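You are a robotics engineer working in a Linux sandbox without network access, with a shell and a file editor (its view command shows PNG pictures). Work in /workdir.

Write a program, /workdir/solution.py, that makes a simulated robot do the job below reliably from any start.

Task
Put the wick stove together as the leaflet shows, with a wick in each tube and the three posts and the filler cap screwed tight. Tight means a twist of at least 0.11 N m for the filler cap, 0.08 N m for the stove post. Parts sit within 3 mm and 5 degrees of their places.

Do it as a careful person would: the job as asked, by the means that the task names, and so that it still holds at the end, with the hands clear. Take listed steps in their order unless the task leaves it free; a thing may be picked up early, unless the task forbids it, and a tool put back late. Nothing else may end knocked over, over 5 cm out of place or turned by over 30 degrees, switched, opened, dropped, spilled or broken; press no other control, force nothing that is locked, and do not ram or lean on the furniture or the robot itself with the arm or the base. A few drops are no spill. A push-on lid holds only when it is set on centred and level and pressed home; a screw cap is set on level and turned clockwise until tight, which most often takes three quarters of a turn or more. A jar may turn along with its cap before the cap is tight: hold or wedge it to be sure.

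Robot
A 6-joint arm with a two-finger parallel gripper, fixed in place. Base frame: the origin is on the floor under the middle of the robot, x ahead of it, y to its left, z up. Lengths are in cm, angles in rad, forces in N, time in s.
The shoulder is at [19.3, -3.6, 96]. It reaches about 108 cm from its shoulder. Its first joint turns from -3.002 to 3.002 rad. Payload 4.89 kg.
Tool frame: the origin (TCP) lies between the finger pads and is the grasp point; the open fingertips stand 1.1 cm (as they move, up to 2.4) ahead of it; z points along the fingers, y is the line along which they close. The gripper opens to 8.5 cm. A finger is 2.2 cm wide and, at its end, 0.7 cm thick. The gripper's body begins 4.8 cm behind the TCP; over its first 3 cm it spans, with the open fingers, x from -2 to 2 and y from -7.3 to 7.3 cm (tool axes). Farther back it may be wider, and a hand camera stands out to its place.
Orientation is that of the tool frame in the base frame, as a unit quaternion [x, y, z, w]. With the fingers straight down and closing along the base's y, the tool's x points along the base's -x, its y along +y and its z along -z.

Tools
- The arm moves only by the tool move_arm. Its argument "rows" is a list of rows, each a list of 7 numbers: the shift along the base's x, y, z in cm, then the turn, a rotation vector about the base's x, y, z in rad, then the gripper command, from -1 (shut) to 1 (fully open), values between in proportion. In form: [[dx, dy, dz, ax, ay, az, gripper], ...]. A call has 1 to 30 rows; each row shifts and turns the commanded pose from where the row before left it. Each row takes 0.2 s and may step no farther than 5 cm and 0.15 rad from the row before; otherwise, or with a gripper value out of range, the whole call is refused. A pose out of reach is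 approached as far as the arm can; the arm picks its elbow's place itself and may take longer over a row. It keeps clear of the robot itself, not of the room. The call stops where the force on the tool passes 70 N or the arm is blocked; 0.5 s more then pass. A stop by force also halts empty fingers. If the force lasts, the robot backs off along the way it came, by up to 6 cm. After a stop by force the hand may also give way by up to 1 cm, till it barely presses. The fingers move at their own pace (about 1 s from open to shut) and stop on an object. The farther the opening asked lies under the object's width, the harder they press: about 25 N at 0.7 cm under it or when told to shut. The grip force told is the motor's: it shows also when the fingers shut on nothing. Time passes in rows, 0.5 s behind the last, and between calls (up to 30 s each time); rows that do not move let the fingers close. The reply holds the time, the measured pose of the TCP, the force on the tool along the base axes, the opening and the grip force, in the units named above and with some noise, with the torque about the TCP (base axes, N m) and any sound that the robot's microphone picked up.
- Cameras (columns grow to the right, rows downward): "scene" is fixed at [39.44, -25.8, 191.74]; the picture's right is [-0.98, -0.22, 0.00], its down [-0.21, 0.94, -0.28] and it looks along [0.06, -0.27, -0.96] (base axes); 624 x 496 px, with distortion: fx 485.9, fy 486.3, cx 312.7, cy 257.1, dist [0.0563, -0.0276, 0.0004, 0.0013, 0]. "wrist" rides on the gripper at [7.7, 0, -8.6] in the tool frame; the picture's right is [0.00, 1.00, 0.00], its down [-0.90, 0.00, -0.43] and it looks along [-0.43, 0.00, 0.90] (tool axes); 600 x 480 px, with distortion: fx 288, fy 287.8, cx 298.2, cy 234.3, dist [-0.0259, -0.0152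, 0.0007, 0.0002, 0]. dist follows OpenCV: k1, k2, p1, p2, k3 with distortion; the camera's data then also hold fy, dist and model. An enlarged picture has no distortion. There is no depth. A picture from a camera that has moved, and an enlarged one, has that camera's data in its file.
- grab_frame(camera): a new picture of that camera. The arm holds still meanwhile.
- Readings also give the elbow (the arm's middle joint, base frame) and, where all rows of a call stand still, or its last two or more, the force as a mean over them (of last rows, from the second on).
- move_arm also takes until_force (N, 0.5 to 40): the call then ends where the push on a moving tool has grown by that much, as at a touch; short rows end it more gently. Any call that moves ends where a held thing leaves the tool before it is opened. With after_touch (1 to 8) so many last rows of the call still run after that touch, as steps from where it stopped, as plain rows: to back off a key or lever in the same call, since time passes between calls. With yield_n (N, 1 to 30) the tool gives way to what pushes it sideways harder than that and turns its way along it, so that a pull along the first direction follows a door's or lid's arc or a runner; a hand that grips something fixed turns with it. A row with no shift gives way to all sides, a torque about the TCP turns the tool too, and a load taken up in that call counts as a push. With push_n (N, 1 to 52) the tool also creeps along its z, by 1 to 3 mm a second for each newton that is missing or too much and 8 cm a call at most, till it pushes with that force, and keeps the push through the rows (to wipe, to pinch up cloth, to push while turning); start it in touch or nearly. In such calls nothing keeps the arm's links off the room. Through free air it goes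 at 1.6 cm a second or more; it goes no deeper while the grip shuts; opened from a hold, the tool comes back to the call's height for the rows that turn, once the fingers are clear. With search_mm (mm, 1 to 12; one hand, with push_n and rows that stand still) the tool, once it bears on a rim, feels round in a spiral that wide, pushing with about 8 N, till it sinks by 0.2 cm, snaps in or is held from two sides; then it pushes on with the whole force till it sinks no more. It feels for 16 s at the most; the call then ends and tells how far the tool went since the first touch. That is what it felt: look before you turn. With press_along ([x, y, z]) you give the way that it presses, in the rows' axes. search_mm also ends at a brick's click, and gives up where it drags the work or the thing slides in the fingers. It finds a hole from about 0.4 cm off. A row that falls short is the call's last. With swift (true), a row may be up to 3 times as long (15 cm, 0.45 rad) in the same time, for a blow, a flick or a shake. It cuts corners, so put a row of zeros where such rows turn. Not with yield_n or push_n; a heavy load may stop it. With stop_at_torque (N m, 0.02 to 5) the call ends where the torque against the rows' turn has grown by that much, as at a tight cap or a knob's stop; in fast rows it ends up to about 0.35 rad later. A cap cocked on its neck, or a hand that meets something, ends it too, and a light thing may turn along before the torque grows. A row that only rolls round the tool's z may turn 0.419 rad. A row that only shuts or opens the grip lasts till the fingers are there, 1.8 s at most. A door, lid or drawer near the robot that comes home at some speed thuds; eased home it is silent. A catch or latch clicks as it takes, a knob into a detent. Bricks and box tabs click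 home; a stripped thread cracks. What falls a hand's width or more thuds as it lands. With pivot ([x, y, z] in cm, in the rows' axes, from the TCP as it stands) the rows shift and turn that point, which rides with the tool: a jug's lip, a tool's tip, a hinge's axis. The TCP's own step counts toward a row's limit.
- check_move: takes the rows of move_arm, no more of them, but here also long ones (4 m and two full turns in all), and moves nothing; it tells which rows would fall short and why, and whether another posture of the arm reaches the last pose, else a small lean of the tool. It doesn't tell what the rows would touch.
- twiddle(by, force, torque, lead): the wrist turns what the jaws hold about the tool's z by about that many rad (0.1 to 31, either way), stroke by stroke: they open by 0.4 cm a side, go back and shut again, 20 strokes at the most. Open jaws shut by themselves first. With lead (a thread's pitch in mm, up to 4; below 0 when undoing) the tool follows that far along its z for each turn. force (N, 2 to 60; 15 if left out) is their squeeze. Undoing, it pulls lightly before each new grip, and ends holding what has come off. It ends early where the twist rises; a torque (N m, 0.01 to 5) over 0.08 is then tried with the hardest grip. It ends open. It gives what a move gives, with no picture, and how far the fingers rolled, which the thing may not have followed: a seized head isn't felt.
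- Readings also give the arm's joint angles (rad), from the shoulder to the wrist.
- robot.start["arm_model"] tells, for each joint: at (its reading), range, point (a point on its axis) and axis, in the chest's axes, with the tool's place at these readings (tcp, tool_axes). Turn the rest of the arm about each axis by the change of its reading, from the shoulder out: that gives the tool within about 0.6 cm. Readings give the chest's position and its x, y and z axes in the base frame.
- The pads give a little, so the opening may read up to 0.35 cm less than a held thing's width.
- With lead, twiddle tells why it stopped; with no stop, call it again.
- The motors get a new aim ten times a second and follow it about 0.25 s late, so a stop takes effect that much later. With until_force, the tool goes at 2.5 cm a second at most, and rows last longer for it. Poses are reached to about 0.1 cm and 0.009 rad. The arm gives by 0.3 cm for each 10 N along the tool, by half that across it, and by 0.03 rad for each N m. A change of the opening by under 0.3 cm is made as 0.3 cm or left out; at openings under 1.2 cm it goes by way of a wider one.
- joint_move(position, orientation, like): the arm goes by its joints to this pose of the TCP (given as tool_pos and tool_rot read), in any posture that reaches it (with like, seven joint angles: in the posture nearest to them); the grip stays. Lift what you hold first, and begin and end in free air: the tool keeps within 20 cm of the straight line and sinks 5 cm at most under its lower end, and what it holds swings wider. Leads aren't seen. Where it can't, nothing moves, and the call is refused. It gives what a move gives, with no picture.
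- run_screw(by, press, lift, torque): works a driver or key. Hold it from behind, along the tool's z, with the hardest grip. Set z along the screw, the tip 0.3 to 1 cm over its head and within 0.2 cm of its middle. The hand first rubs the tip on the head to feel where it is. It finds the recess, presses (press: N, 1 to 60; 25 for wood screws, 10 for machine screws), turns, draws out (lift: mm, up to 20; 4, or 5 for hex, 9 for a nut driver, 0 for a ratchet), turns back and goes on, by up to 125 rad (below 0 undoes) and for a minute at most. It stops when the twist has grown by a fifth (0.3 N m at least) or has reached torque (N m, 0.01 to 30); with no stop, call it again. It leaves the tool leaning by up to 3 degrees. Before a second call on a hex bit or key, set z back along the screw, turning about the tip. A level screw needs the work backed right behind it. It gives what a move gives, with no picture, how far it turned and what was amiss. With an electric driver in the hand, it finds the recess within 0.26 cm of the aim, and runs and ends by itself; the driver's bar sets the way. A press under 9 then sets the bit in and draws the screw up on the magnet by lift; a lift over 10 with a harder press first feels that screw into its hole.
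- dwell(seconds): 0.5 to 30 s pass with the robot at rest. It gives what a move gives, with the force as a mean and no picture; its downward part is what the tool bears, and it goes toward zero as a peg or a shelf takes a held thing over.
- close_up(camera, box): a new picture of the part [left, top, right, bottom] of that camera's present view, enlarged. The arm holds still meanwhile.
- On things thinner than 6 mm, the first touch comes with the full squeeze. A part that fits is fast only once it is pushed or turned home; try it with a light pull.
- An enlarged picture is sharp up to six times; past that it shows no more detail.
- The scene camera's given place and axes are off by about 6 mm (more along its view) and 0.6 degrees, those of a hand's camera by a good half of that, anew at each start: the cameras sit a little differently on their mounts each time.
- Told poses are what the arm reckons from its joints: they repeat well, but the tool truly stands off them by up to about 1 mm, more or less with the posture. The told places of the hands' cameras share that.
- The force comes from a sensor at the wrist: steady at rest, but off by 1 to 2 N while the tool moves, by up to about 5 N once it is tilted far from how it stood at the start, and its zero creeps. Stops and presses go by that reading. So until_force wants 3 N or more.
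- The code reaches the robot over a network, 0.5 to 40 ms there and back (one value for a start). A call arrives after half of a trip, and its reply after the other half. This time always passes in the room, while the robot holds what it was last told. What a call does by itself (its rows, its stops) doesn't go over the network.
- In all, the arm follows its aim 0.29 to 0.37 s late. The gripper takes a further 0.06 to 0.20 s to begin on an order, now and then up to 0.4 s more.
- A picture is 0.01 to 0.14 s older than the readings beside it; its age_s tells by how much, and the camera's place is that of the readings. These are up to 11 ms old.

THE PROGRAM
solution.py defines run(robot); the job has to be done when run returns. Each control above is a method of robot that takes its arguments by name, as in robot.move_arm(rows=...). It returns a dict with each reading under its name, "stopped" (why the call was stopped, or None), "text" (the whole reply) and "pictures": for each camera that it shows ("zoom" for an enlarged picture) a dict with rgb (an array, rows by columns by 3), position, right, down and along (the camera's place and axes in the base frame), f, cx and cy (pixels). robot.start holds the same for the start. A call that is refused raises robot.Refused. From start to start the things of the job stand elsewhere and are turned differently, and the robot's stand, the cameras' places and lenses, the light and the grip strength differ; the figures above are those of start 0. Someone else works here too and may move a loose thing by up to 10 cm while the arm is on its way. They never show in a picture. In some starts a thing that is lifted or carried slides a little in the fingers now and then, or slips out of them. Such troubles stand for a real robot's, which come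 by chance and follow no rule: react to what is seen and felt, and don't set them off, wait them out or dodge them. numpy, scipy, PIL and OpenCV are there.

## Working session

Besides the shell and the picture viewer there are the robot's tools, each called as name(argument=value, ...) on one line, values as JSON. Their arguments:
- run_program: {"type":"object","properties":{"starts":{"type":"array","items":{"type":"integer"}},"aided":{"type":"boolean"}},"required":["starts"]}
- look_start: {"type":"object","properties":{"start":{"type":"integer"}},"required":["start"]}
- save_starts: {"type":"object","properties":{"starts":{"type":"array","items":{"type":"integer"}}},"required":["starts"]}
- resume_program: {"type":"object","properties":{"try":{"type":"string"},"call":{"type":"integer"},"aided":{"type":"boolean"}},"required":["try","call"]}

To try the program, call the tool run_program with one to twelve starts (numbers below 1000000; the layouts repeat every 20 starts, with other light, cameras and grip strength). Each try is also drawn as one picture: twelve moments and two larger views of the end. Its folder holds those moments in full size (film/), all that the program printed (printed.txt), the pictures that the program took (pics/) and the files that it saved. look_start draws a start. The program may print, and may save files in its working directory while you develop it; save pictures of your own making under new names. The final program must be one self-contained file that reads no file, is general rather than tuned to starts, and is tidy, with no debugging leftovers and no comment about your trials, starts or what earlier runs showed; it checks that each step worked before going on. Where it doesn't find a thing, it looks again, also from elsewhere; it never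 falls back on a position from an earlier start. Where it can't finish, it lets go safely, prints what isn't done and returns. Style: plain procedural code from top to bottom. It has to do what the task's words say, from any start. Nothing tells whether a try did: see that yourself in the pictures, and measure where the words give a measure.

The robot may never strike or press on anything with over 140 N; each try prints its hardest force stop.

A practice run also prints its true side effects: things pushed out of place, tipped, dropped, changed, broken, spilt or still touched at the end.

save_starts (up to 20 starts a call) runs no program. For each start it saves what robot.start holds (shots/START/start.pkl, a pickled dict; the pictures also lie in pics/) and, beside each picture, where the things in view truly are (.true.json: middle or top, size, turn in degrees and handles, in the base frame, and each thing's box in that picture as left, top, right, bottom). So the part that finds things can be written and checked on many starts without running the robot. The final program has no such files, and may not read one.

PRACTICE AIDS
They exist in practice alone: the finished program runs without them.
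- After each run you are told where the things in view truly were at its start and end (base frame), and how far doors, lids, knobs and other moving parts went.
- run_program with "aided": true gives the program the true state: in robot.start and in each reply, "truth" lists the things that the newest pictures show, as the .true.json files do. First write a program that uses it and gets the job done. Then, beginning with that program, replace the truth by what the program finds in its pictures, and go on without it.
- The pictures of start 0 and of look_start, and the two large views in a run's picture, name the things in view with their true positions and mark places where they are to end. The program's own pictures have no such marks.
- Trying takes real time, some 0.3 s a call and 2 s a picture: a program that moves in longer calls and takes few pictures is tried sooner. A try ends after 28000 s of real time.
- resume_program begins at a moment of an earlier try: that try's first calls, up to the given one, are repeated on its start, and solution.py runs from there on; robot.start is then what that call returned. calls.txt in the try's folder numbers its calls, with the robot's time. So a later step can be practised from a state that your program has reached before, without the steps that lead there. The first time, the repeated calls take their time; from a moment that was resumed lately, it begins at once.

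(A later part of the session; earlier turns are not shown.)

```bash
cd /workdir && sed -n 1050,1570p solution.py
```

```text
    bare = bareness(np.array([hand_points(hand, opening)[0] for hand in hands]))
    return 9 * np.clip(1 - room_round(hands, opening, piece) / room, 0, 1) ** 2 + 8 * (1 - bare).mean(1)


def clear_lift(piece):
    """How far above its seat a piece is clear of all that is on the tank."""
    return bounds(bench.tank, 0)[:, 2].max() - seat_of(piece)[0][2] + 2.0


def reachable_turns(piece, hold, spare):
    """The like positions of its seat at which the hand can set a piece down, with that hold on it."""
    turns, lift = [], clear_lift(piece) * UP
    for angle in np.arange(0, 2 * np.pi - 0.01, piece.kind.period or np.pi / 12):
        seat = (piece.seat[0], spin(angle) @ piece.seat[1])
        hand = chain(chain(bench.tank.pose, seat), invert(hold))
        if reachable(hand, spare) and reachable(shifted(hand, lift), spare):
            turns.append((seat, hand))
    return turns


# ---------------------------------------------------------------- picking up


def grasps_on(piece):
    """The ways to take a piece that stands, as poses of the hand, each with how awkward it is."""
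    its_kind, grip = piece.kind, piece.kind.grip
    height = grip.tips + 0.8 * (its_kind in SLEEVES and piece.on is bench.tank)
    depth = min(its_kind.height - height, 2.7)
    if its_kind is RING:
        ways = [(fin - side * np.pi / 2, side) for fin in FINS for side in (-1, 1)]
    else:
        ways = [(k * np.pi / 12, side) for k in range(24) for side in ((-1, 1) if grip.aside else (0,))]
    for heading, side in ways:
        for lean in np.arange(0, 0.75, 0.1):
            rotation = hand_turn(heading, lean)
            tips = side * grip.aside * rotation[:, 1] + (height + 1.1 * np.sin(lean)) * UP
            tips += depth / 2 * np.tan(lean) * ray(heading)
            yield chain(pose_of(piece), (tips - tip_length(grip.width) * rotation[:, 2], rotation)), lean


def grasps_on_lying(piece):
    """The same for one on its side: the hand leans over one end, so that it can stand the piece up."""
    pose, radius = pose_of(piece), piece.kind.radius
    for end in (pose[1][:, 2], -pose[1][:, 2]):
        for lean, cost in ((-0.95, 0.1), (0.62, 0.0)):
            rotation = hand_turn(bearing(-lean * end), lean)
            depth = min(1.1, (radius - 0.1 - 1.1 * abs(np.sin(lean))) / np.cos(lean))
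            for along in (0.0, 0.4, 0.8):
                point = middle_of(piece, pose) + along * radius * end
                hand = (point + (depth - tip_length(piece.kind.grip.width)) * rotation[:, 2], rotation)
                for roll in (0.0, -0.25, 0.25) if piece.kind is NARROW else (0.0,):
                    yield swung(hand, turn(roll * end), point), cost + 0.12 * along + 2 * abs(roll)


def plan_grasp(piece):
    """Of the grasps that reach both the piece and its seat, the one with most room and least lean."""
    hands, costs, lying = [], [], lies(pose_of(piece))
    for hand, awkward in grasps_on_lying(piece) if lying else grasps_on(piece):
        if reachable(hand) and reachable(shifted(hand, HOVER * UP)):
            blocked = sum(flat_distance(hand[0], other[0]) < 2.5
                          and np.linalg.norm(turn_between(hand[1], other[1])) < 0.4 for other in piece.blocked)
            hands.append(hand)
            costs.append(4 * awkward + 0.3 * abs(roll_of(hand) - 0.2) ** 2 + 4 * blocked)
    opening = piece.kind.grip.opening
    for index in np.argsort(costs + crowding(hands, opening, piece, 1.5)) if hands else ():
        hand = hands[index]
        if (room_round([shifted(hand, HOVER * UP)], opening, piece)[0] > 0.3
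                and (lying or reachable_turns(piece, chain(invert(hand), pose_of(piece)), 1.5))):
            return hand
    if piece.on is None:
        piece.doubts.append(piece.pose[0])
        piece.pose = None
    raise Trouble(f"the {piece.kind.name} is out of reach")


def pad_point(piece):
    """The middle of the patch by which the piece is held."""
    return carry(arm.pose, (tip_length(piece.kind.grip.width) - 0.7) * UP)


def holds(piece):
    """Tells whether the fingers have lost nothing, and stand as far apart as the piece is wide."""
    return not arm.slipped and abs(arm.reply["width"] - piece.kind.grip.width) < 0.45


def measure_hold(piece, fresh=False):
    """Measures how the piece sits in the fingers; gives how far it has slid along its axis, or None.

    Just after the grip its depth in them is known; later it is likeliest to slide along them.
    While its foot is hidden, its tilt cannot be told, and only a clear slide counts.
    """
    view, axes, pivot = look(bounds(piece, 1.2)), arm.pose[1], pad_point(piece)
    pose, spreads = pose_of(piece), (0.1, 0.03, 0.015) if fresh else (0.025, 0.02, 0.06)
    form, spreads = prepare([view], piece, pose[0]), (*spreads, 0.01, 0.02, 0.02)
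    found, quality = refine([view], form, pose, spreads, axes, 6.0, pivot)
    angles, foot_shows = np.arange(-0.4, 0.41, 0.02)[:, None], (outline(view, form, pose)[0][:, 2] < 1.0).any()
    ways = [([np.eye(3)], 0.05), (turn(angles * axes[:, 1]), 0.6), (turn(angles * UP / 2), 0.6)]
    for swings, across in ways if foot_shows else ways[:1]:
        if quality < 0.7 and holds(piece):
            poses = [swung(pose, swing, pivot) for swing in swings]
            shifts = grid(0.1, across * axes[:, 0], 0.1 * axes[:, 1], 1.1 * UP) - 0.7 * UP
            slid = refine([view], form, sweep([view], form, poses, shifts, 0.1), spreads, axes, 6.0, pivot)
            if slid[1] > quality + 0.1:
                found, quality = slid
    if quality < 0.5 or not holds(piece):
        return None
    slide = carry(invert(found), pivot)[2] - carry(invert(pose), pivot)[2]
    if foot_shows or abs(slide) > 0.25:
        put(piece, found if foot_shows else shifted(pose, -slide * pose[1][:, 2]), arm)
    return slide


def check_hold(piece, fresh=False):
    slide = measure_hold(piece, fresh)
    if slide is None:
        raise Trouble(f"the {piece.kind.name} has slipped in the fingers")
    return slide


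def way_off(piece):
    """The direction in which the open fingers come clear of a piece."""
    return pose_of(piece)[1][:, 2] if piece.kind in SLEEVES else UP


def back_off(piece):
    set_opening(piece.kind.grip.opening)
    clear = shifted(arm.pose, 4 * way_off(piece))
    move(clear, shifted(clear, (HOVER - 4) * UP), step=2.0)


def reach_round(piece):
    """Brings the open fingers round the piece, wherever it stands by then."""
    stand = piece.on or piece
    for _ in range(6):
        if not is_known(stand):
            search(stand)
        grasp, before = plan_grasp(piece), pose_of(piece)
        arm.grip = 2 * piece.kind.grip.opening / FULL_OPENING - 1
        travel(shifted(grasp, 4 * way_off(piece) + (HOVER - 4) * UP))
        if not sight(stand) or flat_distance(before[0], pose_of(piece)[0]) > 2.0:
            continue
        grasp = chain(pose_of(piece), chain(invert(before), grasp))
        move(shifted(grasp, 4 * way_off(piece)))
        if not move(grasp, step=0.5, until_force=6):
            return settle(grasp)
        piece.blocked.append(grasp)
        back_off(piece)
    raise Trouble(f"the fingers cannot get round the {piece.kind.name}")


def lift_out(piece):
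    """Lifts what the fingers have shut on; sets it down again if it is stuck or slides in them."""
    start, stand, pose = arm.pose, piece.on, pose_of(piece)
    if stand is not bench.tank:
        piece.home = (stand, piece.pose)
    if stand is None and not lies(pose):
        bench.cleared.append((pose[0], piece.kind.radius))
    put(piece, pose, arm)
    piece.pose[0][1] = np.sign(piece.pose[0][1]) * piece.kind.grip.aside
    stuck = move(shifted(start, 4 * UP), step=0.5, until_force=8) and arm.pose[0][2] < start[0][2] + 1.5
    if not stuck and check_hold(piece, fresh=True) < 0.4:
        return True
    move(start, step=0.25, until_force=4)
    put(piece, pose, stand)
    return False


def pick_up(piece):
    for _ in range(5):
        reach_round(piece)
        set_opening(0)
        if not holds(piece):
            back_off(piece)
            if piece.on and piece.on is not bench.tank:
                recover(piece)
        elif not lift_out(piece):
            back_off(piece)
        elif lies(pose_of(piece)):
            stand_up(piece)
        else:
            return
    raise Trouble(f"the {piece.kind.name} could not be picked up")


def put_back(piece):
    """Sets a held piece down where it came from, or on the bench if it does not go into its slot."""
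    stand, pose = piece.home
    home = chain(pose_of(stand), pose) if stand else pose
    travel(shifted(chain(home, invert(piece.pose)), HOVER * UP))
    measure_hold(piece)
    hand = chain(home, invert(piece.pose))
    move(shifted(hand, 3.5 * UP))
    move(shifted(hand, -0.3 * UP), step=0.2, until_force=4)
    if stand and arm.pose[0][2] > hand[0][2] + 1.0:
        return stand_up(piece)
    piece.on, piece.pose = piece.home
    back_off(piece)


def stand_up(piece):
    """Stands a held piece on a place that has been cleared, with the end that is nearer the hand on top."""
    if piece.pose[1][2, 2] > 0:
        piece.pose = chain(piece.pose, (piece.kind.height * UP, turn([np.pi, 0, 0])))
    places = [place for place, radius in bench.cleared if radius >= piece.kind.radius]
    poses = [(place, spin(k * np.pi / 12)) for place in places for k in range(24)]
    hands = [chain(pose, invert(piece.pose)) for pose in poses]
    costs = [0.3 * abs(roll_of(hand) - 0.2) ** 2 + 100 * (not reachable(hand)) for hand in hands]
    piece.home = (None, poses[np.argmin(costs + crowding(hands, piece.kind.grip.opening, piece, 2.5))])
    put_back(piece)


def recover(piece):
    """Looks for a piece that has fallen: in its slot, at its seat, and on the bench round about."""
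    last, arm.grip = pose_of(piece)[0], 1.0
    for piece.on, piece.pose in (piece.home, (bench.tank, piece.seat)):
        if piece.on and is_known(piece) and flat_distance(pose_of(piece)[0], last) < 4:
            top = carry(pose_of(piece), piece.kind.height * UP)
            travel(within_reach(viewpoint(top, 22, 0.2), top[2] + 12))
            view = look(bounds(piece, 1.2))
            form = prepare([view], piece, top)
            pose = level_sweep([view], form, [pose_of(piece)], 0.3, 0.06)
            pose, quality = refine([view], form, pose, (0.1, 0.1, 0.2) + (0.03,) * 3)
            if quality > 0.6:
                if piece.kind not in SNUG or abs(pose[0][2] - pose_of(piece)[0][2]) > 0.6:
                    put(piece, pose, piece.on)
                return
    piece.on, piece.pose, piece.lost = None, None, np.array([*last[:2], bench.height])
    search(piece)


# ---------------------------------------------------------------- setting down


def seat_of(piece):
    return chain(bench.tank.pose, piece.seat)


def hand_for(piece, lift=0.0):
    """The pose of the hand that has the piece that far above its seat."""
    return shifted(chain(seat_of(piece), invert(piece.pose)), lift * UP)


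def gap_under(piece):
    return (pose_of(piece)[0] - seat_of(piece)[0])[2]


def choose_turn(piece):
    """Turns the seat to the one of its like positions that suits the hand and its camera best."""
    turns = reachable_turns(piece, piece.pose, 0.8)
    if not turns:
        raise Trouble(f"the seat of the {piece.kind.name} is out of reach")
    seats, hands = zip(*turns)
    foot, solids = carry(piece.seat, hoop(piece.kind.radius, 2.0)[:, :3]), loaded_form(bench.tank, True).solids
    costs = [0.3 * abs(roll_of(hand) - 0.2) ** 2
             + 5 * hidden(foot, carry(invert(bench.tank.pose), carry(hand, arm.mount[0])), solids).mean()
             for hand in hands]
    piece.seat = seats[np.argmin(costs + crowding(hands, piece.kind.grip.width + 0.8, piece, 0.6))]


def track_tank(around=None):
    """Measures the tank by what is fast on it, or else by the rest; tells whether it stands as it stood."""
    tank = bench.tank
    view = look(bounds(tank, 0) if around is None else around)
    for exact, least in ((True, 0.48), (False, 0.4)):
        form = prepare([view], tank, tank.pose[0], exact)
        pose, quality = refine([view], form, tank.pose, (0.1, 0.1, 0.02, 0, 0, 0.005), reach=7.0)
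        if len(outline(view, form, pose)[0]) > 40:
            if quality > least and (exact or flat_distance(pose[0], tank.pose[0]) > 0.2):
                tank.pose = pose
            return quality > least
    return False


def measure_tank():
    """Looks at the whole tank from above, past whatever the hand holds, and finds it anew if need be."""
    tank = bench.tank
    for roll in (0.2, 1.5, -1.2):
        if not is_known(tank):
            search(tank)
        rotation = hand_turn(arm_heading(tank.pose[0]) + roll)
        travel(within_reach((tank.pose[0] - 5.5 * rotation[:, 0], rotation), bench.height + 39))
        if sight(tank):
            return
    raise Trouble("the tank could not be measured")


def line_up(piece, lift):
    """Brings the piece to hang that far above its seat; fails if the tank is not where it was."""
    for _ in range(3):
        move(hand_for(piece, lift), step=1.5)
        check_hold(piece)
        around = carry(seat_of(piece), hoop(piece.kind.radius + 4, 1)[:, :3])
        if not track_tank(around if piece.kind is WICK else None):
            return False
        if np.linalg.norm(hand_for(piece, lift)[0] - arm.pose[0]) < 0.2:
            break
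    return True


def bring(piece):
    """Carries the piece over its seat, clear of the stove."""
    for attempt in range(4):
        if attempt or not is_known(bench.tank):
            measure_tank()
        choose_turn(piece)
        travel(hand_for(piece, clear_lift(piece)))
        if line_up(piece, clear_lift(piece)):
            return
    raise Trouble("the tank could not be measured")


def sink(piece, attempt):
    """Lowers the piece straight down till it bears; later attempts aim along a widening spiral."""
    aside, entry = 0.1 * np.sqrt(max(attempt - 1, 0)) * ray(2.4 * attempt), piece.kind.entry
    move(shifted(hand_for(piece, entry + 0.3), aside), step=0.5)
    for _ in range(2):
        move(shifted(hand_for(piece, -0.3), aside), step=0.1 if entry < 2 else 0.15, until_force=4)
        if gap_under(piece) < 0.2:
            break


def slip_in(piece, attempt):
    """Sets a sleeve inside a rim: dips one edge in, draws that against the rim, and levels it."""
    middle, rotation = seat_of(piece)
    side = ray(bearing(arm.pose[0] - middle) + 0.9 * np.sin(2.0 * attempt))
    back, beyond = (0.3, 0.45) if piece.kind is JACKET else (0.12, 0.3)

    def hand(tilt, out, edge):
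        place = middle + out * side + (edge + tilt * piece.kind.radius) * UP
        return chain((place, turn(tilt * np.cross(UP, side)) @ rotation), invert(piece.pose))

    move(hand(0.08, -back, piece.kind.entry + 0.4), step=0.5)
    move(hand(0.08, -back, 0.2), step=0.1, until_force=4)
    move(hand(0.08, beyond, 0.2), step=0.1, until_force=5)
    move(*[hand(tilt, beyond, 0.2) for tilt in np.linspace(0.07, 0, 8)], until_force=4)
    move(hand(0, beyond / 2, -0.3), step=0.1, until_force=4)
    if gap_under(piece) < 0.2:
        move(hand(0, 0, 0.1), step=0.1)


def lower(piece):
    """Lowers the piece into its seat, or onto the start of its thread.

    After every three misses it is lined up afresh from high up, where all of it shows.
    """
    entry = piece.kind.entry
    for attempt in range(9):
        if attempt in (3, 6) and not line_up(piece, clear_lift(piece)) or not line_up(piece, entry + 0.7):
            raise Trouble("the tank has moved")
        (slip_in if piece.kind in SLEEVES else sink)(piece, attempt)
        if piece.kind.gap[0] < gap_under(piece) < piece.kind.gap[1] and track_tank():
            return
        move(shifted(arm.pose, (entry + 0.7 - gap_under(piece)) * UP), step=0.3)
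    raise Trouble(f"the {piece.kind.name} does not go into its place")


def let_go(piece):
    """Opens the fingers just enough; one that is inside a sleeve has little room."""
    put(piece, pose_of(piece), bench.tank)
    if piece.kind in SLEEVES:
        set_opening(0.75)
        move(shifted(arm.pose, 0.12 * ray(bearing(arm.pose[0] - pose_of(piece)[0]))))
    else:
        set_opening(piece.kind.grip.width + 0.8)


def sits_right(piece):
    """Withdraws from a piece that has been let go, and tells whether it is in its seat."""
    tank, seat, snug, left = bench.tank, piece.seat, piece.kind in SNUG, piece.pose
    move(shifted(arm.pose, 4 * UP), step=1.0)
    above = shifted(arm.pose, 4 * UP)
    for rise in (0.0, 5.0):
        piece.pose = seat
        move(shifted(above, rise * UP))
        if not track_tank():
            measure_tank()
            travel(shifted(above, rise * UP))
        view, fits = look(bounds(piece, 1.0)), []
        form = prepare([view], piece, pose_of(piece)[0])
        for start in (seat, (seat[0] + (left[0] - seat[0]) * UP, seat[1]) if snug else left):
            pose, spreads = chain(tank.pose, start), (0.1, 0.1, 0.1, 0.02, 0.02, 0.01)
            if snug:
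                pose = refine([view], form, pose, (0, 0, 0.2, 0, 0, 0))[0]
                spreads = (0.02, 0.02, 0, 0.01, 0.01, 0)
            else:
                pose = level_sweep([view], form, [pose], 0.3, 0.06)
            fits.append(refine([view], form, pose, spreads))
        pose, quality = max(fits, key=lambda fit: fit[1])
        put(piece, pose, tank)
        if quality > 0.55 and np.linalg.norm(piece.pose[0] - seat[0]) < 0.3 and tilt_of(pose) < 0.035:
            if snug:
                piece.pose = seat
            return True
    return False


# ---------------------------------------------------------------- screwing


def stand_round(piece):
    """Stands the open hand upright round a piece that is on its thread."""
    piece.pose = shifted(piece.seat, gap_under(piece) * UP)
    height = piece.kind.thread.tips + tip_length(piece.kind.grip.width)
    upright = (pose_of(piece)[0] + height * UP, hand_turn(heading_of(arm.pose[1])))
    if move(upright, step=0.3, until_force=6):
        raise Trouble(f"the fingers cannot get round the {piece.kind.name}")
    settle(upright)


def twist(piece, angle, torque):
    """Turns a piece along its thread; tells why that stopped early, if it did."""
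    lead = float(np.copysign(piece.kind.thread.lead, angle))
    reply = take_reply(arm.robot.twiddle(by=angle, force=20, torque=torque, lead=lead))
    arm.grip = 2 * reply["width"] / FULL_OPENING - 1
    return reply["stopped"] or ""


def screw_tight(piece):
    """Tells whether the twist was reached, and not before the thread had taken."""
    stand_round(piece)
    for stretch in range(4):
        stop = twist(piece, 20.0, piece.kind.thread.torque)
        if stop:
            return "torque asked for" in stop and (stretch > 0 or arm.reply["fingers rolled"] > np.pi)
    return False


def unscrew(piece):
    """Takes a piece off its thread again, and puts it back where it came from."""
    reach_round(piece)
    stand_round(piece)
    if any("come off" in twist(piece, -4.0, 0.3) for _ in range(10)):
        set_opening(0)
        drop = piece.kind.thread.tips + tip_length(piece.kind.grip.width)
        put(piece, (arm.pose[0] - drop * UP, pose_of(piece)[1]), bench.tank)
        if holds(piece) and lift_out(piece):
            return put_back(piece)
    back_off(piece)
    raise Trouble(f"the {piece.kind.name} does not come off its thread")


# ---------------------------------------------------------------- the job


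def lay_out():
    """Makes the pieces, and gives those to be fitted in the leaflet's order."""
    bench.tank = add_piece(TANK)
    cap, spreader, jacket, ring, plate, middle, narrow, wick_block, post_block = (
        add_piece(k) for k in (CAP, SPREADER, JACKET, RING, PLATE, MIDDLE, NARROW, WICK_BLOCK, POST_BLOCK))
    wicks = [add_piece(WICK, wick_block, (slot, np.eye(3))) for slot in WICK_SLOTS]
    posts = [add_piece(POST, post_block, (slot, np.eye(3))) for slot in POST_SLOTS]
    floor = (BOSS_TOP + PLATE_FLOOR) * UP
    steps = [(cap, NECK + WASHER_TOP * UP),
             (plate, BOSS_TOP * UP),
             *[(wick, tube + TANK_TOP * UP) for wick, tube in zip(wicks, TUBES)],
             (narrow, floor),
             (spreader, floor + (NARROW.height - SPREADER.entry) * UP),
             (middle, floor),
             (jacket, floor),
             *[(post, stud + WASHER_TOP * UP) for post, stud in zip(posts, STUDS)],
             (ring, (WASHER_TOP + SHOULDER) * UP)]
    for piece, place in steps:
        piece.seat = (place, spin(bearing(TUBES[0])) if piece is plate else np.eye(3))
    return [piece for piece, _ in steps]


def wake(robot):
    arm.robot, arm.optics = robot, make_view(robot.start["pictures"]["wrist"])
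    take_reply(robot.start)
    arm.mount = chain(invert(arm.pose), arm.optics.told)


def install(piece):
    """Fetches a piece and fits it, over again if it doesn't end up right."""
    for attempt in range(12):
        try:
            if piece.on is arm and holds(piece):
                put_back(piece)
            elif piece.on is arm:
                recover(piece)
                if piece.on is bench.tank and not piece.kind.thread and sits_right(piece):
                    return
            if attempt:
                measure_tank()
            if piece.on is bench.tank and piece.kind.thread:
                unscrew(piece)
            pick_up(piece)
            bring(piece)
            lower(piece)
            let_go(piece)
            tight = not piece.kind.thread or screw_tight(piece)
            if sits_right(piece) and tight:
                return
            raise Trouble(f"the {piece.kind.name} does not sit right")
        except Trouble as trouble:
            reason = trouble
    raise reason


def withdraw():
    """Sets down what the hand still holds, and lifts it clear of the work."""
    for piece in riders(arm):
        if holds(piece):
            put_back(piece)
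    move(shifted(arm.pose, 4 * UP), within_reach(arm.pose, max(bench.height + 42, arm.pose[0][2] + 4)))


def run(robot):
    left = lay_out()
    wake(robot)
    try:
        survey(robot)
        while left:
            install(left[0])
            left.pop(0)
    except (Trouble, robot.Refused) as trouble:
        print(f"Stopped: {trouble}. Not fitted: {', '.join(piece.kind.name for piece in left)}.")
    try:
        withdraw()
    except (Trouble, robot.Refused) as trouble:
        print(f"The hand is not clear: {trouble}.")
```

run_program(starts=[103,104,105,106,108,109,110,111,112,113,114,115])

```text
start 103: the program ran to its end; ended at 1204 s after 570 calls; force stops 0; side effects: none; picture: runs/081_start103/film.png
truly, at the start (base frame, cm): stove tank middle [45.8, -55.2, 77.6], turned -141.0 degrees; burner plate middle [67.6, -47.2, 74.4], turned -125.0 degrees; stiff wick middle [59.1, -29.2, 76.3], turned -132.0 degrees; stiff wick middle [56.7, -31.9, 76.3], turned -132.0 degrees; stiff wick middle [54.3, -34.5, 76.3], turned -132.0 degrees; stiff wick middle [51.8, -37.2, 76.3], turned -132.0 degrees; stiff wick middle [61.9, -31.8, 76.3], turned -132.0 degrees; stiff wick middle [59.5, -34.4, 76.3], turned -132.0 degrees; stiff wick middle [57.1, -37.1, 76.3], turned -132.0 degrees; stiff wick middle [54.6, -39.8, 76.3], turned -132.0 degrees; narrow chimney middle [65.0, -24.0, 76.5], turned -43.0 degrees; middle chimney middle [57.7, -78.9, 77.4], turned -117.0 degrees; green jacket middle [19.4, -84.5, 78.3], turned 14.0 degrees; flame spreader middle [6.8, -77.1, 74.5], turned -63.0 degrees; pan ring middle [82.1, -33.4, 74.2], turned -125.0 degrees; filler cap middle [35.3, -71.5, 73.8], turned -18.0 degrees
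truly, at the end (base frame, cm): stove tank middle [45.7, -55.1, 77.6], turned -140.0 degrees; burner plate middle [45.9, -55.2, 82.4], turned 130.0 degrees; stiff wick middle [49.0, -56.9, 81.8], turned -126.0 degrees; stiff wick middle [42.5, -53.4, 81.8], turned -34.0 degrees; narrow chimney middle [45.9, -55.1, 84.9], turned -4.0 degrees; middle chimney middle [45.8, -55.1, 85.8], turned -18.0 degrees; green jacket middle [45.9, -55.1, 86.7], turned 24.0 degrees; flame spreader middle [45.9, -55.0, 89.1], turned -68.0 degrees; pan ring middle [45.7, -55.1, 94.1], turned -140.0 degrees; filler cap middle [40.6, -49.0, 80.1], turned -45.0 degrees; stove post middle [48.6, -47.4, 86.7], turned 148.0 degrees; stove post middle [51.0, -61.4, 86.7], turned 63.0 degrees; stove post middle [37.6, -56.5, 86.7], turned -56.0 degrees

start 104: the program ran to its end; ended at 1250 s after 635 calls; force stops 0; side effects: none; picture: runs/081_start104/film.png
truly, at the start (base frame, cm): stove tank middle [56.0, -55.8, 77.6], turned -133.0 degrees; burner plate middle [73.8, -45.3, 74.4], turned -120.0 degrees; stiff wick middle [67.0, -25.5, 76.3], turned -139.0 degrees; stiff wick middle [64.3, -27.8, 76.3], turned -139.0 degrees; stiff wick middle [61.6, -30.2, 76.3], turned -139.0 degrees; stiff wick middle [58.9, -32.6, 76.3], turned -139.0 degrees; stiff wick middle [69.5, -28.3, 76.3], turned -139.0 degrees; stiff wick middle [66.8, -30.7, 76.3], turned -139.0 degrees; stiff wick middle [64.1, -33.1, 76.3], turned -139.0 degrees; stiff wick middle [61.4, -35.4, 76.3], turned -139.0 degrees; narrow chimney middle [76.5, -23.7, 76.5], turned 43.0 degrees; middle chimney middle [45.4, -72.5, 77.4], turned -134.0 degrees; green jacket middle [36.2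, -90.9, 78.3], turned 168.0 degrees; flame spreader middle [24.1, -77.1, 74.5], turned 74.0 degrees; pan ring middle [91.0, -33.5, 74.2], turned -122.0 degrees; filler cap middle [34.2, -55.1, 73.8], turned 3.0 degrees
truly, at the end (base frame, cm): stove tank middle [56.0, -55.8, 77.6], turned -133.0 degrees; burner plate middle [56.1, -55.9, 82.4], turned -88.0 degrees; stiff wick middle [59.4, -54.4, 81.8], turned -118.0 degrees; stiff wick middle [59.4, -57.2, 81.8], turned -163.0 degrees; stiff wick middle [52.5, -54.5, 81.8], turned -102.0 degrees; narrow chimney middle [56.1, -55.9, 84.9], turned -15.0 degrees; middle chimney middle [56.0, -55.9, 85.8], turned -155.0 degrees; green jacket middle [56.1, -55.9, 86.7], turned 126.0 degrees; flame spreader middle [56.1, -55.9, 89.1], turned 48.0 degrees; pan ring middle [56.1, -55.8, 94.1], turned 107.0 degrees; filler cap middle [50.2, -50.3, 80.1], turned 5.0 degrees; stove post middle [57.9, -47.8, 86.7], turned 102.0 degrees; stove post middle [62.0, -61.4, 86.7], turned -54.0 degrees; stove post middle [48.1, -58.2, 86.7], turned -24.0 degrees

start 105: the program ran to its end; ended at 1513 s after 738 calls; force stops 0; side effects: none; picture: runs/081_start105/film.png
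truly, at the start (base frame, cm): stove tank middle [50.9, -57.1, 77.6], turned -134.0 degrees; burner plate middle [69.7, -50.0, 74.4], turned -136.0 degrees; stiff wick middle [58.6, -26.4, 76.3], turned -126.0 degrees; stiff wick middle [56.5, -29.3, 76.3], turned -126.0 degrees; stiff wick middle [54.4, -32.2, 76.3], turned -126.0 degrees; stiff wick middle [52.3, -35.1, 76.3], turned -126.0 degrees; stiff wick middle [61.7, -28.6, 76.3], turned -126.0 degrees; stiff wick middle [59.6, -31.5, 76.3], turned -126.0 degrees; stiff wick middle [57.5, -34.4, 76.3], turned -126.0 degrees; stiff wick middle [55.3, -37.4, 76.3], turned -126.0 degrees; narrow chimney middle [69.1, -19.4, 76.5], turned 102.0 degrees; middle chimney middle [37.5, -70.7, 77.4], turned -135.0 degrees; green jacket middle [44.0, -84.4, 78.3], turned -26.0 degrees; flame spreader middle [17.2, -79.3, 74.5], turned -108.0 degrees; pan ring middle [81.9, -31.7, 74.2], turned -126.0 degrees; filler cap middle [7.8, -75.8, 73.8], turned -36.0 degrees
truly, at the end (base frame, cm): stove tank middle [51.0, -57.1, 77.6], turned -134.0 degrees; burner plate middle [50.9, -57.1, 82.4], turned -89.0 degrees; stiff wick middle [49.4, -53.8, 81.8], turned -163.0 degrees; stiff wick middle [54.3, -55.6, 81.8], turned 18.0 degrees; stiff wick middle [54.4, -58.4, 81.8], turned 16.0 degrees; stiff wick middle [47.5, -55.9, 81.8], turned -147.0 degrees; narrow chimney middle [50.9, -57.1, 84.9], turned -17.0 degrees; middle chimney middle [50.8, -57.1, 85.8], turned -61.0 degrees; green jacket middle [50.9, -57.1, 86.7], turned -74.0 degrees; flame spreader middle [50.9, -57.0, 89.1], turned -135.0 degrees; pan ring middle [51.0, -57.0, 94.1], turned -134.0 degrees; filler cap middle [45.2, -51.6, 80.1],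 turned 50.0 degrees; stove post middle [52.9, -49.2, 86.7], turned -171.0 degrees; stove post middle [56.9, -62.8, 86.7], turned 144.0 degrees; stove post middle [43.1, -59.5, 86.7], turned -9.0 degrees

start 106: the program ran to its end; ended at 1241 s after 603 calls; force stops 0; side effects: none; picture: runs/081_start106/film.png
truly, at the start (base frame, cm): stove tank middle [48.5, -57.9, 77.6], turned -128.0 degrees; burner plate middle [64.8, -46.1, 74.4], turned -136.0 degrees; stiff wick middle [59.8, -27.4, 76.3], turned -140.0 degrees; stiff wick middle [57.1, -29.7, 76.3], turned -140.0 degrees; stiff wick middle [54.3, -32.1, 76.3], turned -140.0 degrees; stiff wick middle [51.6, -34.4, 76.3], turned -140.0 degrees; stiff wick middle [62.3, -30.3, 76.3], turned -140.0 degrees; stiff wick middle [59.5, -32.6, 76.3], turned -140.0 degrees; stiff wick middle [56.8, -35.0, 76.3], turned -140.0 degrees; stiff wick middle [54.0, -37.3, 76.3], turned -140.0 degrees; narrow chimney middle [64.4, -21.5, 76.5], turned -143.0 degrees; middle chimney middle [33.8, -71.3, 77.4], turned 18.0 degrees; green jacket middle [21.3, -86.6, 78.3], turned -109.0 degrees; flame spreader middle [56.7, -75.2, 74.5], turned -151.0 degrees; pan ring middle [81.6, -35.0, 74.2], turned -115.0 degrees; filler cap middle [16.9, -64.0, 73.8], turned 66.0 degrees
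truly, at the end (base frame, cm): stove tank middle [48.4, -57.9, 77.6], turned -129.0 degrees; burner plate middle [48.5, -57.9, 82.4], turned -84.0 degrees; stiff wick middle [46.6, -54.7, 81.8], turned 81.0 degrees; stiff wick middle [52.0, -58.9, 81.8], turned -130.0 degrees; stiff wick middle [44.9, -56.9, 81.8], turned -83.0 degrees; narrow chimney middle [48.5, -57.9, 84.9], turned 118.0 degrees; middle chimney middle [48.4, -57.9, 85.8], turned 69.0 degrees; green jacket middle [48.5, -58.0, 86.7], turned -119.0 degrees; flame spreader middle [48.5, -57.9, 89.1], turned -115.0 degrees; pan ring middle [48.4, -57.9, 94.1], turned -129.0 degrees; filler cap middle [42.2, -52.9, 80.1], turned 18.0 degrees; stove post middle [49.7, -49.8, 86.7], turned 177.0 degrees; stove post middle [54.8, -63.1, 86.7], turned 119.0 degrees; stove post middle [40.8, -60.8, 86.7], turned 9.0 degrees

start 108: the program ran to its end; ended at 1159 s after 569 calls; force stops 0; side effects: none; picture: runs/081_start108/film.png
truly, at the start (base frame, cm): stove tank middle [52.2, -52.0, 77.6], turned -138.0 degrees; burner plate middle [73.3, -44.9, 74.4], turned -131.0 degrees; stiff wick middle [63.3, -21.5, 76.3], turned -137.0 degrees; stiff wick middle [60.6, -23.9, 76.3], turned -137.0 degrees; stiff wick middle [58.0, -26.4, 76.3], turned -137.0 degrees; stiff wick middle [55.3, -28.8, 76.3], turned -137.0 degrees; stiff wick middle [65.8, -24.3, 76.3], turned -137.0 degrees; stiff wick middle [63.2, -26.7, 76.3], turned -137.0 degrees; stiff wick middle [60.6, -29.1, 76.3], turned -137.0 degrees; stiff wick middle [57.9, -31.6, 76.3], turned -137.0 degrees; narrow chimney middle [74.5, -14.5, 76.5], turned -135.0 degrees; middle chimney middle [42.7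, -74.1, 77.4], turned 142.0 degrees; green jacket middle [36.9, -91.6, 78.3], turned -148.0 degrees; flame spreader middle [18.0, -74.1, 74.5], turned 118.0 degrees; pan ring middle [87.1, -29.2, 74.2], turned -123.0 degrees; filler cap middle [21.8, -61.3, 73.8], turned -140.0 degrees
truly, at the end (base frame, cm): stove tank middle [52.2, -51.9, 77.6], turned -138.0 degrees; burner plate middle [52.3, -52.0, 82.4], turned 132.0 degrees; stiff wick middle [51.0, -48.5, 81.8], turned 147.0 degrees; stiff wick middle [53.5, -55.4, 81.8], turned 147.0 degrees; stiff wick middle [48.9, -50.3, 81.8], turned -63.0 degrees; narrow chimney middle [52.2, -52.0, 84.9], turned -138.0 degrees; middle chimney middle [52.3, -51.9, 85.8], turned 78.0 degrees; green jacket middle [52.3, -52.0, 86.7], turned -76.0 degrees; flame spreader middle [52.2, -51.9, 89.1], turned -124.0 degrees; pan ring middle [52.2, -51.9, 94.1], turned -138.0 degrees; filler cap middle [46.9, -45.9, 80.1], turned -63.0 degrees; stove post middle [54.8, -44.1, 86.7], turned 117.0 degrees; stove post middle [57.7, -58.0, 86.7], turned 57.0 degrees; stove post middle [44.2, -53.6, 86.7], turned -42.0 degrees

start 109: the program ran to its end; ended at 1375 s after 567 calls; force stops 0; side effects: none; picture: runs/081_start109/film.png
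truly, at the start (base frame, cm): stove tank middle [58.8, -58.6, 77.6], turned -132.0 degrees; burner plate middle [80.2, -46.9, 74.4], turned -128.0 degrees; stiff wick middle [73.1, -32.0, 76.3], turned -143.0 degrees; stiff wick middle [70.3, -34.2, 76.3], turned -143.0 degrees; stiff wick middle [67.4, -36.4, 76.3], turned -143.0 degrees; stiff wick middle [64.5, -38.6, 76.3], turned -143.0 degrees; stiff wick middle [75.4, -35.0, 76.3], turned -143.0 degrees; stiff wick middle [72.6, -37.2, 76.3], turned -143.0 degrees; stiff wick middle [69.7, -39.4, 76.3], turned -143.0 degrees; stiff wick middle [66.8, -41.6, 76.3], turned -143.0 degrees; narrow chimney middle [78.4, -24.4, 76.5], turned 145.0 degrees; middle chimney middle [44.3, -73.9, 77.4], turned -150.0 degrees; green jacket middle [39.4, -93.4, 78.3], turned -103.0 degrees; flame spreader middle [26.5, -83.9, 74.5], turned -132.0 degrees; pan ring middle [94.2, -33.4, 74.2], turned -41.0 degrees; filler cap middle [33.8, -61.8, 73.8], turned 39.0 degrees
truly, at the end (base frame, cm): stove tank middle [58.8, -58.5, 77.6], turned -132.0 degrees; burner plate middle [58.9, -58.5, 82.4], turned 137.0 degrees; stiff wick middle [62.3, -59.7, 81.8], turned -119.0 degrees; stiff wick middle [55.3, -57.2, 81.8], turned -88.0 degrees; narrow chimney middle [58.8, -58.5, 84.9], turned 163.0 degrees; middle chimney middle [58.8, -58.4, 85.8], turned -162.0 degrees; green jacket middle [58.9, -58.6, 86.7], turned -11.0 degrees; flame spreader middle [58.8, -58.5, 89.1], turned -146.0 degrees; pan ring middle [58.7, -58.5, 94.1], turned -132.0 degrees; filler cap middle [52.9, -53.1, 80.1], turned -4.0 degrees; stove post middle [60.6, -50.5, 86.7], turned 127.0 degrees; stove post middle [64.9, -64.0, 86.7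], turned -56.0 degrees; stove post middle [51.0, -61.0, 86.7], turned 27.0 degrees; wick block middle [70.0, -36.8, 74.3], turned -143.0 degrees

start 110: the program ran to its end; ended at 1177 s after 566 calls; force stops 0; side effects: none; picture: runs/081_start110/film.png
truly, at the start (base frame, cm): stove tank middle [52.7, -55.0, 77.6], turned -128.0 degrees; burner plate middle [69.7, -42.7, 74.4], turned -149.0 degrees; stiff wick middle [60.9, -25.3, 76.3], turned -130.0 degrees; stiff wick middle [58.6, -28.1, 76.3], turned -130.0 degrees; stiff wick middle [56.2, -30.8, 76.3], turned -130.0 degrees; stiff wick middle [53.9, -33.6, 76.3], turned -130.0 degrees; stiff wick middle [63.8, -27.8, 76.3], turned -130.0 degrees; stiff wick middle [61.5, -30.5, 76.3], turned -130.0 degrees; stiff wick middle [59.1, -33.3, 76.3], turned -130.0 degrees; stiff wick middle [56.8, -36.0, 76.3], turned -130.0 degrees; narrow chimney middle [73.7, -15.5, 76.5], turned 95.0 degrees; middle chimney middle [51.6, -83.2, 77.4], turned -155.0 degrees; green jacket middle [25.6, -89.1, 78.3], turned -50.0 degrees; flame spreader middle [14.5, -75.8, 74.5], turned 137.0 degrees; pan ring middle [86.2, -30.8, 74.2], turned -119.0 degrees; filler cap middle [48.4, -72.2, 73.8], turned -9.0 degrees
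truly, at the end (base frame, cm): stove tank middle [52.6, -55.1, 77.6], turned -130.0 degrees; burner plate middle [52.7, -55.1, 82.4], turned 141.0 degrees; stiff wick middle [56.1, -56.2, 81.8], turned -131.0 degrees; stiff wick middle [51.5, -58.6, 81.8], turned -114.0 degrees; stiff wick middle [49.1, -54.0, 81.8], turned -99.0 degrees; narrow chimney middle [52.7, -55.1, 84.9], turned -19.0 degrees; middle chimney middle [52.6, -55.1, 85.8], turned 137.0 degrees; green jacket middle [52.7, -55.2, 86.7], turned -60.0 degrees; flame spreader middle [52.7, -55.1, 89.1], turned 82.0 degrees; pan ring middle [52.6, -55.0, 94.1], turned -130.0 degrees; filler cap middle [46.5, -49.9, 80.1], turned -77.0 degrees; stove post middle [54.0, -47.0, 86.7], turned 156.0 degrees; stove post middle [58.9, -60.3, 86.7], turned 124.0 degrees; stove post middle [44.9, -57.8, 86.7], turned -16.0 degrees

start 111: the program ran to its end; ended at 1194 s after 565 calls; force stops 0; side effects: none; picture: runs/081_start111/film.png
truly, at the start (base frame, cm): stove tank middle [55.0, -55.2, 77.6], turned -139.0 degrees; burner plate middle [71.4, -42.2, 74.4], turned -130.0 degrees; stiff wick middle [63.9, -26.7, 76.3], turned -134.0 degrees; stiff wick middle [61.4, -29.3, 76.3], turned -134.0 degrees; stiff wick middle [58.8, -31.9, 76.3], turned -134.0 degrees; stiff wick middle [56.3, -34.5, 76.3], turned -134.0 degrees; stiff wick middle [66.6, -29.4, 76.3], turned -134.0 degrees; stiff wick middle [64.1, -32.0, 76.3], turned -134.0 degrees; stiff wick middle [61.6, -34.5, 76.3], turned -134.0 degrees; stiff wick middle [59.0, -37.1, 76.3], turned -134.0 degrees; narrow chimney middle [69.8, -18.5, 76.5], turned 56.0 degrees; middle chimney middle [43.0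, -69.5, 77.4], turned 112.0 degrees; green jacket middle [43.3, -91.7, 78.3], turned -38.0 degrees; flame spreader middle [24.8, -82.0, 74.5], turned 33.0 degrees; pan ring middle [86.6, -28.7, 74.2], turned -118.0 degrees; filler cap middle [50.4, -37.2, 73.8], turned 73.0 degrees
truly, at the end (base frame, cm): stove tank middle [55.0, -55.2, 77.6], turned -139.0 degrees; burner plate middle [55.1, -55.3, 82.4], turned 177.0 degrees; stiff wick middle [58.4, -56.8, 81.8], turned -125.0 degrees; stiff wick middle [51.7, -53.6, 81.8], turned -155.0 degrees; narrow chimney middle [55.1, -55.2, 84.9], turned 38.0 degrees; middle chimney middle [55.1, -55.2, 85.8], turned 138.0 degrees; green jacket middle [55.2, -55.4, 86.7], turned 48.0 degrees; flame spreader middle [55.1, -55.1, 89.1], turned -30.0 degrees; pan ring middle [55.1, -55.2, 94.1], turned -139.0 degrees; filler cap middle [49.8, -49.2, 80.1], turned 48.0 degrees; stove post middle [57.7, -47.4, 86.7], turned 77.0 degrees; stove post middle [60.5, -61.4, 86.7], turned 108.0 degrees; stove post middle [47.0, -56.8, 86.7], turned -12.0 degrees

start 112: the program ran to its end; ended at 1179 s after 554 calls; force stops 0; side effects: none; picture: runs/081_start112/film.png
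truly, at the start (base frame, cm): stove tank middle [62.1, -49.8, 77.6], turned -134.0 degrees; burner plate middle [85.2, -40.5, 74.4], turned -126.0 degrees; stiff wick middle [69.8, -27.5, 76.3], turned -118.0 degrees; stiff wick middle [68.1, -30.7, 76.3], turned -118.0 degrees; stiff wick middle [66.4, -33.9, 76.3], turned -118.0 degrees; stiff wick middle [74.8, -26.1, 76.3], turned -118.0 degrees; stiff wick middle [73.1, -29.3, 76.3], turned -118.0 degrees; stiff wick middle [71.4, -32.5, 76.3], turned -118.0 degrees; stiff wick middle [69.7, -35.7, 76.3], turned -118.0 degrees; narrow chimney middle [79.2, -10.2, 76.5], turned 14.0 degrees; middle chimney middle [55.3, -68.7, 77.4], turned -111.0 degrees; green jacket middle [62.2, -84.7, 78.3], turned -63.0 degrees; flame spreader middle [25.8, -76.4, 74.5], turned 84.0 degrees; pan ring middle [96.6, -22.9, 74.2], turned -119.0 degrees; filler cap middle [21.6, -68.4, 73.8], turned -105.0 degrees; stove post middle [40.7, -56.1, 80.9], turned -145.0 degrees
truly, at the end (base frame, cm): stove tank middle [62.1, -49.9, 77.6], turned -134.0 degrees; burner plate middle [62.0, -49.8, 82.4], turned 136.0 degrees; stiff wick middle [60.6, -46.5, 81.8], turned -59.0 degrees; stiff wick middle [63.6, -53.3, 81.8], turned -60.0 degrees; narrow chimney middle [62.0, -49.8, 84.9], turned -90.0 degrees; middle chimney middle [61.9, -49.7, 85.8], turned -170.0 degrees; green jacket middle [62.0, -49.8, 86.7], turned 26.0 degrees; flame spreader middle [62.0, -49.8, 89.1], turned 70.0 degrees; pan ring middle [62.0, -50.0, 94.1], turned -134.0 degrees; filler cap middle [56.3, -44.3, 80.1], turned -116.0 degrees; stove post middle [64.1, -41.9, 86.7], turned 111.0 degrees; stove post middle [68.0, -55.6, 86.7], turned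 -53.0 degrees; stove post middle [54.2, -52.1, 86.7], turned -22.0 degrees

start 113: the program ran to its end; ended at 1150 s after 573 calls; force stops 0; side effects: none; picture: runs/081_start113/film.png
truly, at the start (base frame, cm): stove tank middle [51.1, -44.4, 77.6], turned -129.0 degrees; burner plate middle [71.3, -35.4, 74.4], turned -142.0 degrees; stiff wick middle [61.8, -12.8, 76.3], turned -141.0 degrees; stiff wick middle [59.0, -15.1, 76.3], turned -141.0 degrees; stiff wick middle [56.2, -17.4, 76.3], turned -141.0 degrees; stiff wick middle [53.4, -19.7, 76.3], turned -141.0 degrees; stiff wick middle [64.2, -15.7, 76.3], turned -141.0 degrees; stiff wick middle [61.4, -18.0, 76.3], turned -141.0 degrees; stiff wick middle [58.6, -20.3, 76.3], turned -141.0 degrees; stiff wick middle [55.8, -22.6, 76.3], turned -141.0 degrees; narrow chimney middle [72.3, -5.0, 76.5], turned 53.0 degrees; middle chimney middle [35.9, -58.7, 77.4], turned -128.0 degrees; green jacket middle [41.5, -74.6, 78.3], turned 174.0 degrees; flame spreader middle [12.4, -72.5, 74.5], turned 64.0 degrees; pan ring middle [83.3, -18.2, 74.2], turned -134.0 degrees; filler cap middle [30.4, -40.0, 73.8], turned -162.0 degrees
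truly, at the end (base frame, cm): stove tank middle [51.0, -44.5, 77.6], turned -130.0 degrees; burner plate middle [51.0, -44.5, 82.4], turned -84.0 degrees; stiff wick middle [49.4, -41.2, 81.8], turned -144.0 degrees; stiff wick middle [52.8, -47.7, 81.8], turned 171.0 degrees; narrow chimney middle [51.1, -44.5, 84.9], turned 44.0 degrees; middle chimney middle [51.0, -44.4, 85.8], turned -122.0 degrees; green jacket middle [51.1, -44.4, 86.7], turned -150.0 degrees; flame spreader middle [51.1, -44.5, 89.1], turned 55.0 degrees; pan ring middle [51.1, -44.6, 94.1], turned -130.0 degrees; filler cap middle [44.9, -39.4, 80.1], turned -124.0 degrees; stove post middle [52.4, -36.4, 86.7], turned -109.0 degrees; stove post middle [57.3, -49.7, 86.7], turned 148.0 degrees; stove post middle [43.3, -47.3, 86.7], turned 12.0 degrees

start 114: the program ran to its end; ended at 1265 s after 609 calls; force stops 0; side effects: none; picture: runs/081_start114/film.png
truly, at the start (base frame, cm): stove tank middle [40.6, -49.6, 77.6], turned -138.0 degrees; burner plate middle [61.6, -40.2, 74.4], turned 60.0 degrees; stiff wick middle [49.3, -21.8, 76.3], turned -133.0 degrees; stiff wick middle [46.8, -24.4, 76.3], turned -133.0 degrees; stiff wick middle [44.4, -27.1, 76.3], turned -133.0 degrees; stiff wick middle [41.9, -29.7, 76.3], turned -133.0 degrees; stiff wick middle [52.1, -24.4, 76.3], turned -133.0 degrees; stiff wick middle [49.6, -27.0, 76.3], turned -133.0 degrees; stiff wick middle [47.2, -29.7, 76.3], turned -133.0 degrees; stiff wick middle [44.7, -32.3, 76.3], turned -133.0 degrees; narrow chimney middle [62.2, -12.2, 76.5], turned -29.0 degrees; middle chimney middle [29.0, -68.1, 77.4], turned -107.0 degrees; green jacket middle [40.4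, -78.5, 78.3], turned 29.0 degrees; flame spreader middle [5.0, -73.3, 74.5], turned -33.0 degrees; pan ring middle [74.6, -22.5, 74.2], turned -40.0 degrees; filler cap middle [11.9, -56.7, 73.8], turned 47.0 degrees
truly, at the end (base frame, cm): stove tank middle [40.4, -49.7, 77.6], turned -139.0 degrees; burner plate middle [40.5, -49.7, 82.4], turned 130.0 degrees; stiff wick middle [39.2, -46.2, 81.8], turned -124.0 degrees; stiff wick middle [41.5, -53.2, 81.8], turned 162.0 degrees; narrow chimney middle [40.5, -49.7, 84.9], turned -109.0 degrees; middle chimney middle [40.4, -49.7, 85.8], turned -24.0 degrees; green jacket middle [40.4, -49.7, 86.7], turned -5.0 degrees; flame spreader middle [40.4, -49.7, 89.1], turned 67.0 degrees; pan ring middle [40.4, -49.8, 94.1], turned -20.0 degrees; filler cap middle [35.2, -43.6, 80.1], turned 20.0 degrees; stove post middle [43.1, -42.0, 86.7], turned 153.0 degrees; stove post middle [45.7, -56.0, 86.7], turned 101.0 degrees; stove post middle [32.3, -51.2, 86.7], turned -18.0 degrees

start 115: the program ran to its end; ended at 1156 s after 553 calls; force stops 0; side effects: none; picture: runs/081_start115/film.png
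truly, at the start (base frame, cm): stove tank middle [51.0, -59.8, 77.6], turned -143.0 degrees; burner plate middle [69.8, -49.7, 74.4], turned -122.0 degrees; stiff wick middle [63.7, -32.3, 76.3], turned -138.0 degrees; stiff wick middle [61.0, -34.7, 76.3], turned -138.0 degrees; stiff wick middle [58.3, -37.1, 76.3], turned -138.0 degrees; stiff wick middle [55.6, -39.4, 76.3], turned -138.0 degrees; stiff wick middle [66.3, -35.1, 76.3], turned -138.0 degrees; stiff wick middle [63.6, -37.5, 76.3], turned -138.0 degrees; stiff wick middle [60.9, -39.9, 76.3], turned -138.0 degrees; stiff wick middle [58.2, -42.3, 76.3], turned -138.0 degrees; narrow chimney middle [70.1, -27.2, 76.5], turned -127.0 degrees; middle chimney middle [43.8, -84.6, 77.4], turned -78.0 degrees; green jacket middle [31.6, -100.5, 78.3], turned -175.0 degrees; flame spreader middle [11.9, -85.1, 74.5], turned 96.0 degrees; pan ring middle [86.1, -37.3, 74.2], turned -119.0 degrees; filler cap middle [43.4, -45.8, 73.8], turned 11.0 degrees
truly, at the end (base frame, cm): stove tank middle [51.0, -59.8, 77.6], turned -143.0 degrees; burner plate middle [51.1, -59.9, 82.4], turned -53.0 degrees; stiff wick middle [54.2, -61.7, 81.8], turned -145.0 degrees; stiff wick middle [47.8, -57.9, 81.8], turned -113.0 degrees; narrow chimney middle [51.2, -59.8, 84.9], turned 149.0 degrees; middle chimney middle [51.1, -59.8, 85.8], turned -147.0 degrees; green jacket middle [51.1, -59.9, 86.7], turned 103.0 degrees; flame spreader middle [51.1, -59.8, 89.1], turned 88.0 degrees; pan ring middle [51.0, -59.8, 94.1], turned -143.0 degrees; filler cap middle [46.3, -53.4, 80.1], turned 127.0 degrees; stove post middle [54.3, -52.3, 86.7], turned 117.0 degrees; stove post middle [55.9, -66.4, 86.7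], turned -77.0 degrees; stove post middle [42.9, -60.7, 86.7], turned -66.0 degrees
```

```bash
cd /workdir; cmp <(cat dev/p1_arm.py dev/p2_vision.py dev/p3_parts.py dev/p4_find.py dev/p5_look.py dev/p6_hand.py dev/p7_steps.py) solution.py && echo clean; for d in runs/081_*; do echo "$d printed: $(wc -c < $d/printed.txt) bytes; twiddles $(grep -c twiddle $d/calls.txt)"; done; ls runs/081_start105; grep twiddle runs/081_start105/calls.txt; head -5 runs/081_start105/calls.txt; cat runs/081_start105/printed.txt | head
```

```text
clean
runs/081_start103 printed: 0 bytes; twiddles 5
runs/081_start104 printed: 0 bytes; twiddles 5
runs/081_start105 printed: 0 bytes; twiddles 6
runs/081_start106 printed: 0 bytes; twiddles 6
runs/081_start108 printed: 0 bytes; twiddles 5
runs/081_start109 printed: 0 bytes; twiddles 7
runs/081_start110 printed: 0 bytes; twiddles 6
runs/081_start111 printed: 0 bytes; twiddles 6
runs/081_start112 printed: 0 bytes; twiddles 5
runs/081_start113 printed: 0 bytes; twiddles 6
runs/081_start114 printed: 0 bytes; twiddles 6
runs/081_start115 printed: 0 bytes; twiddles 6
calls.txt
film
film.png
pics
printed.txt
solution.py
61 160.8 s twiddle
481 875.7 s twiddle
672 1309.7 s twiddle
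673 1334.2 s twiddle
702 1438.3 s twiddle
703 1461.7 s twiddle
1 2.0 s move_arm
2 2.0 s grab_frame
3 4.3 s move_arm
4 4.3 s grab_frame
5 6.6 s move_arm
```

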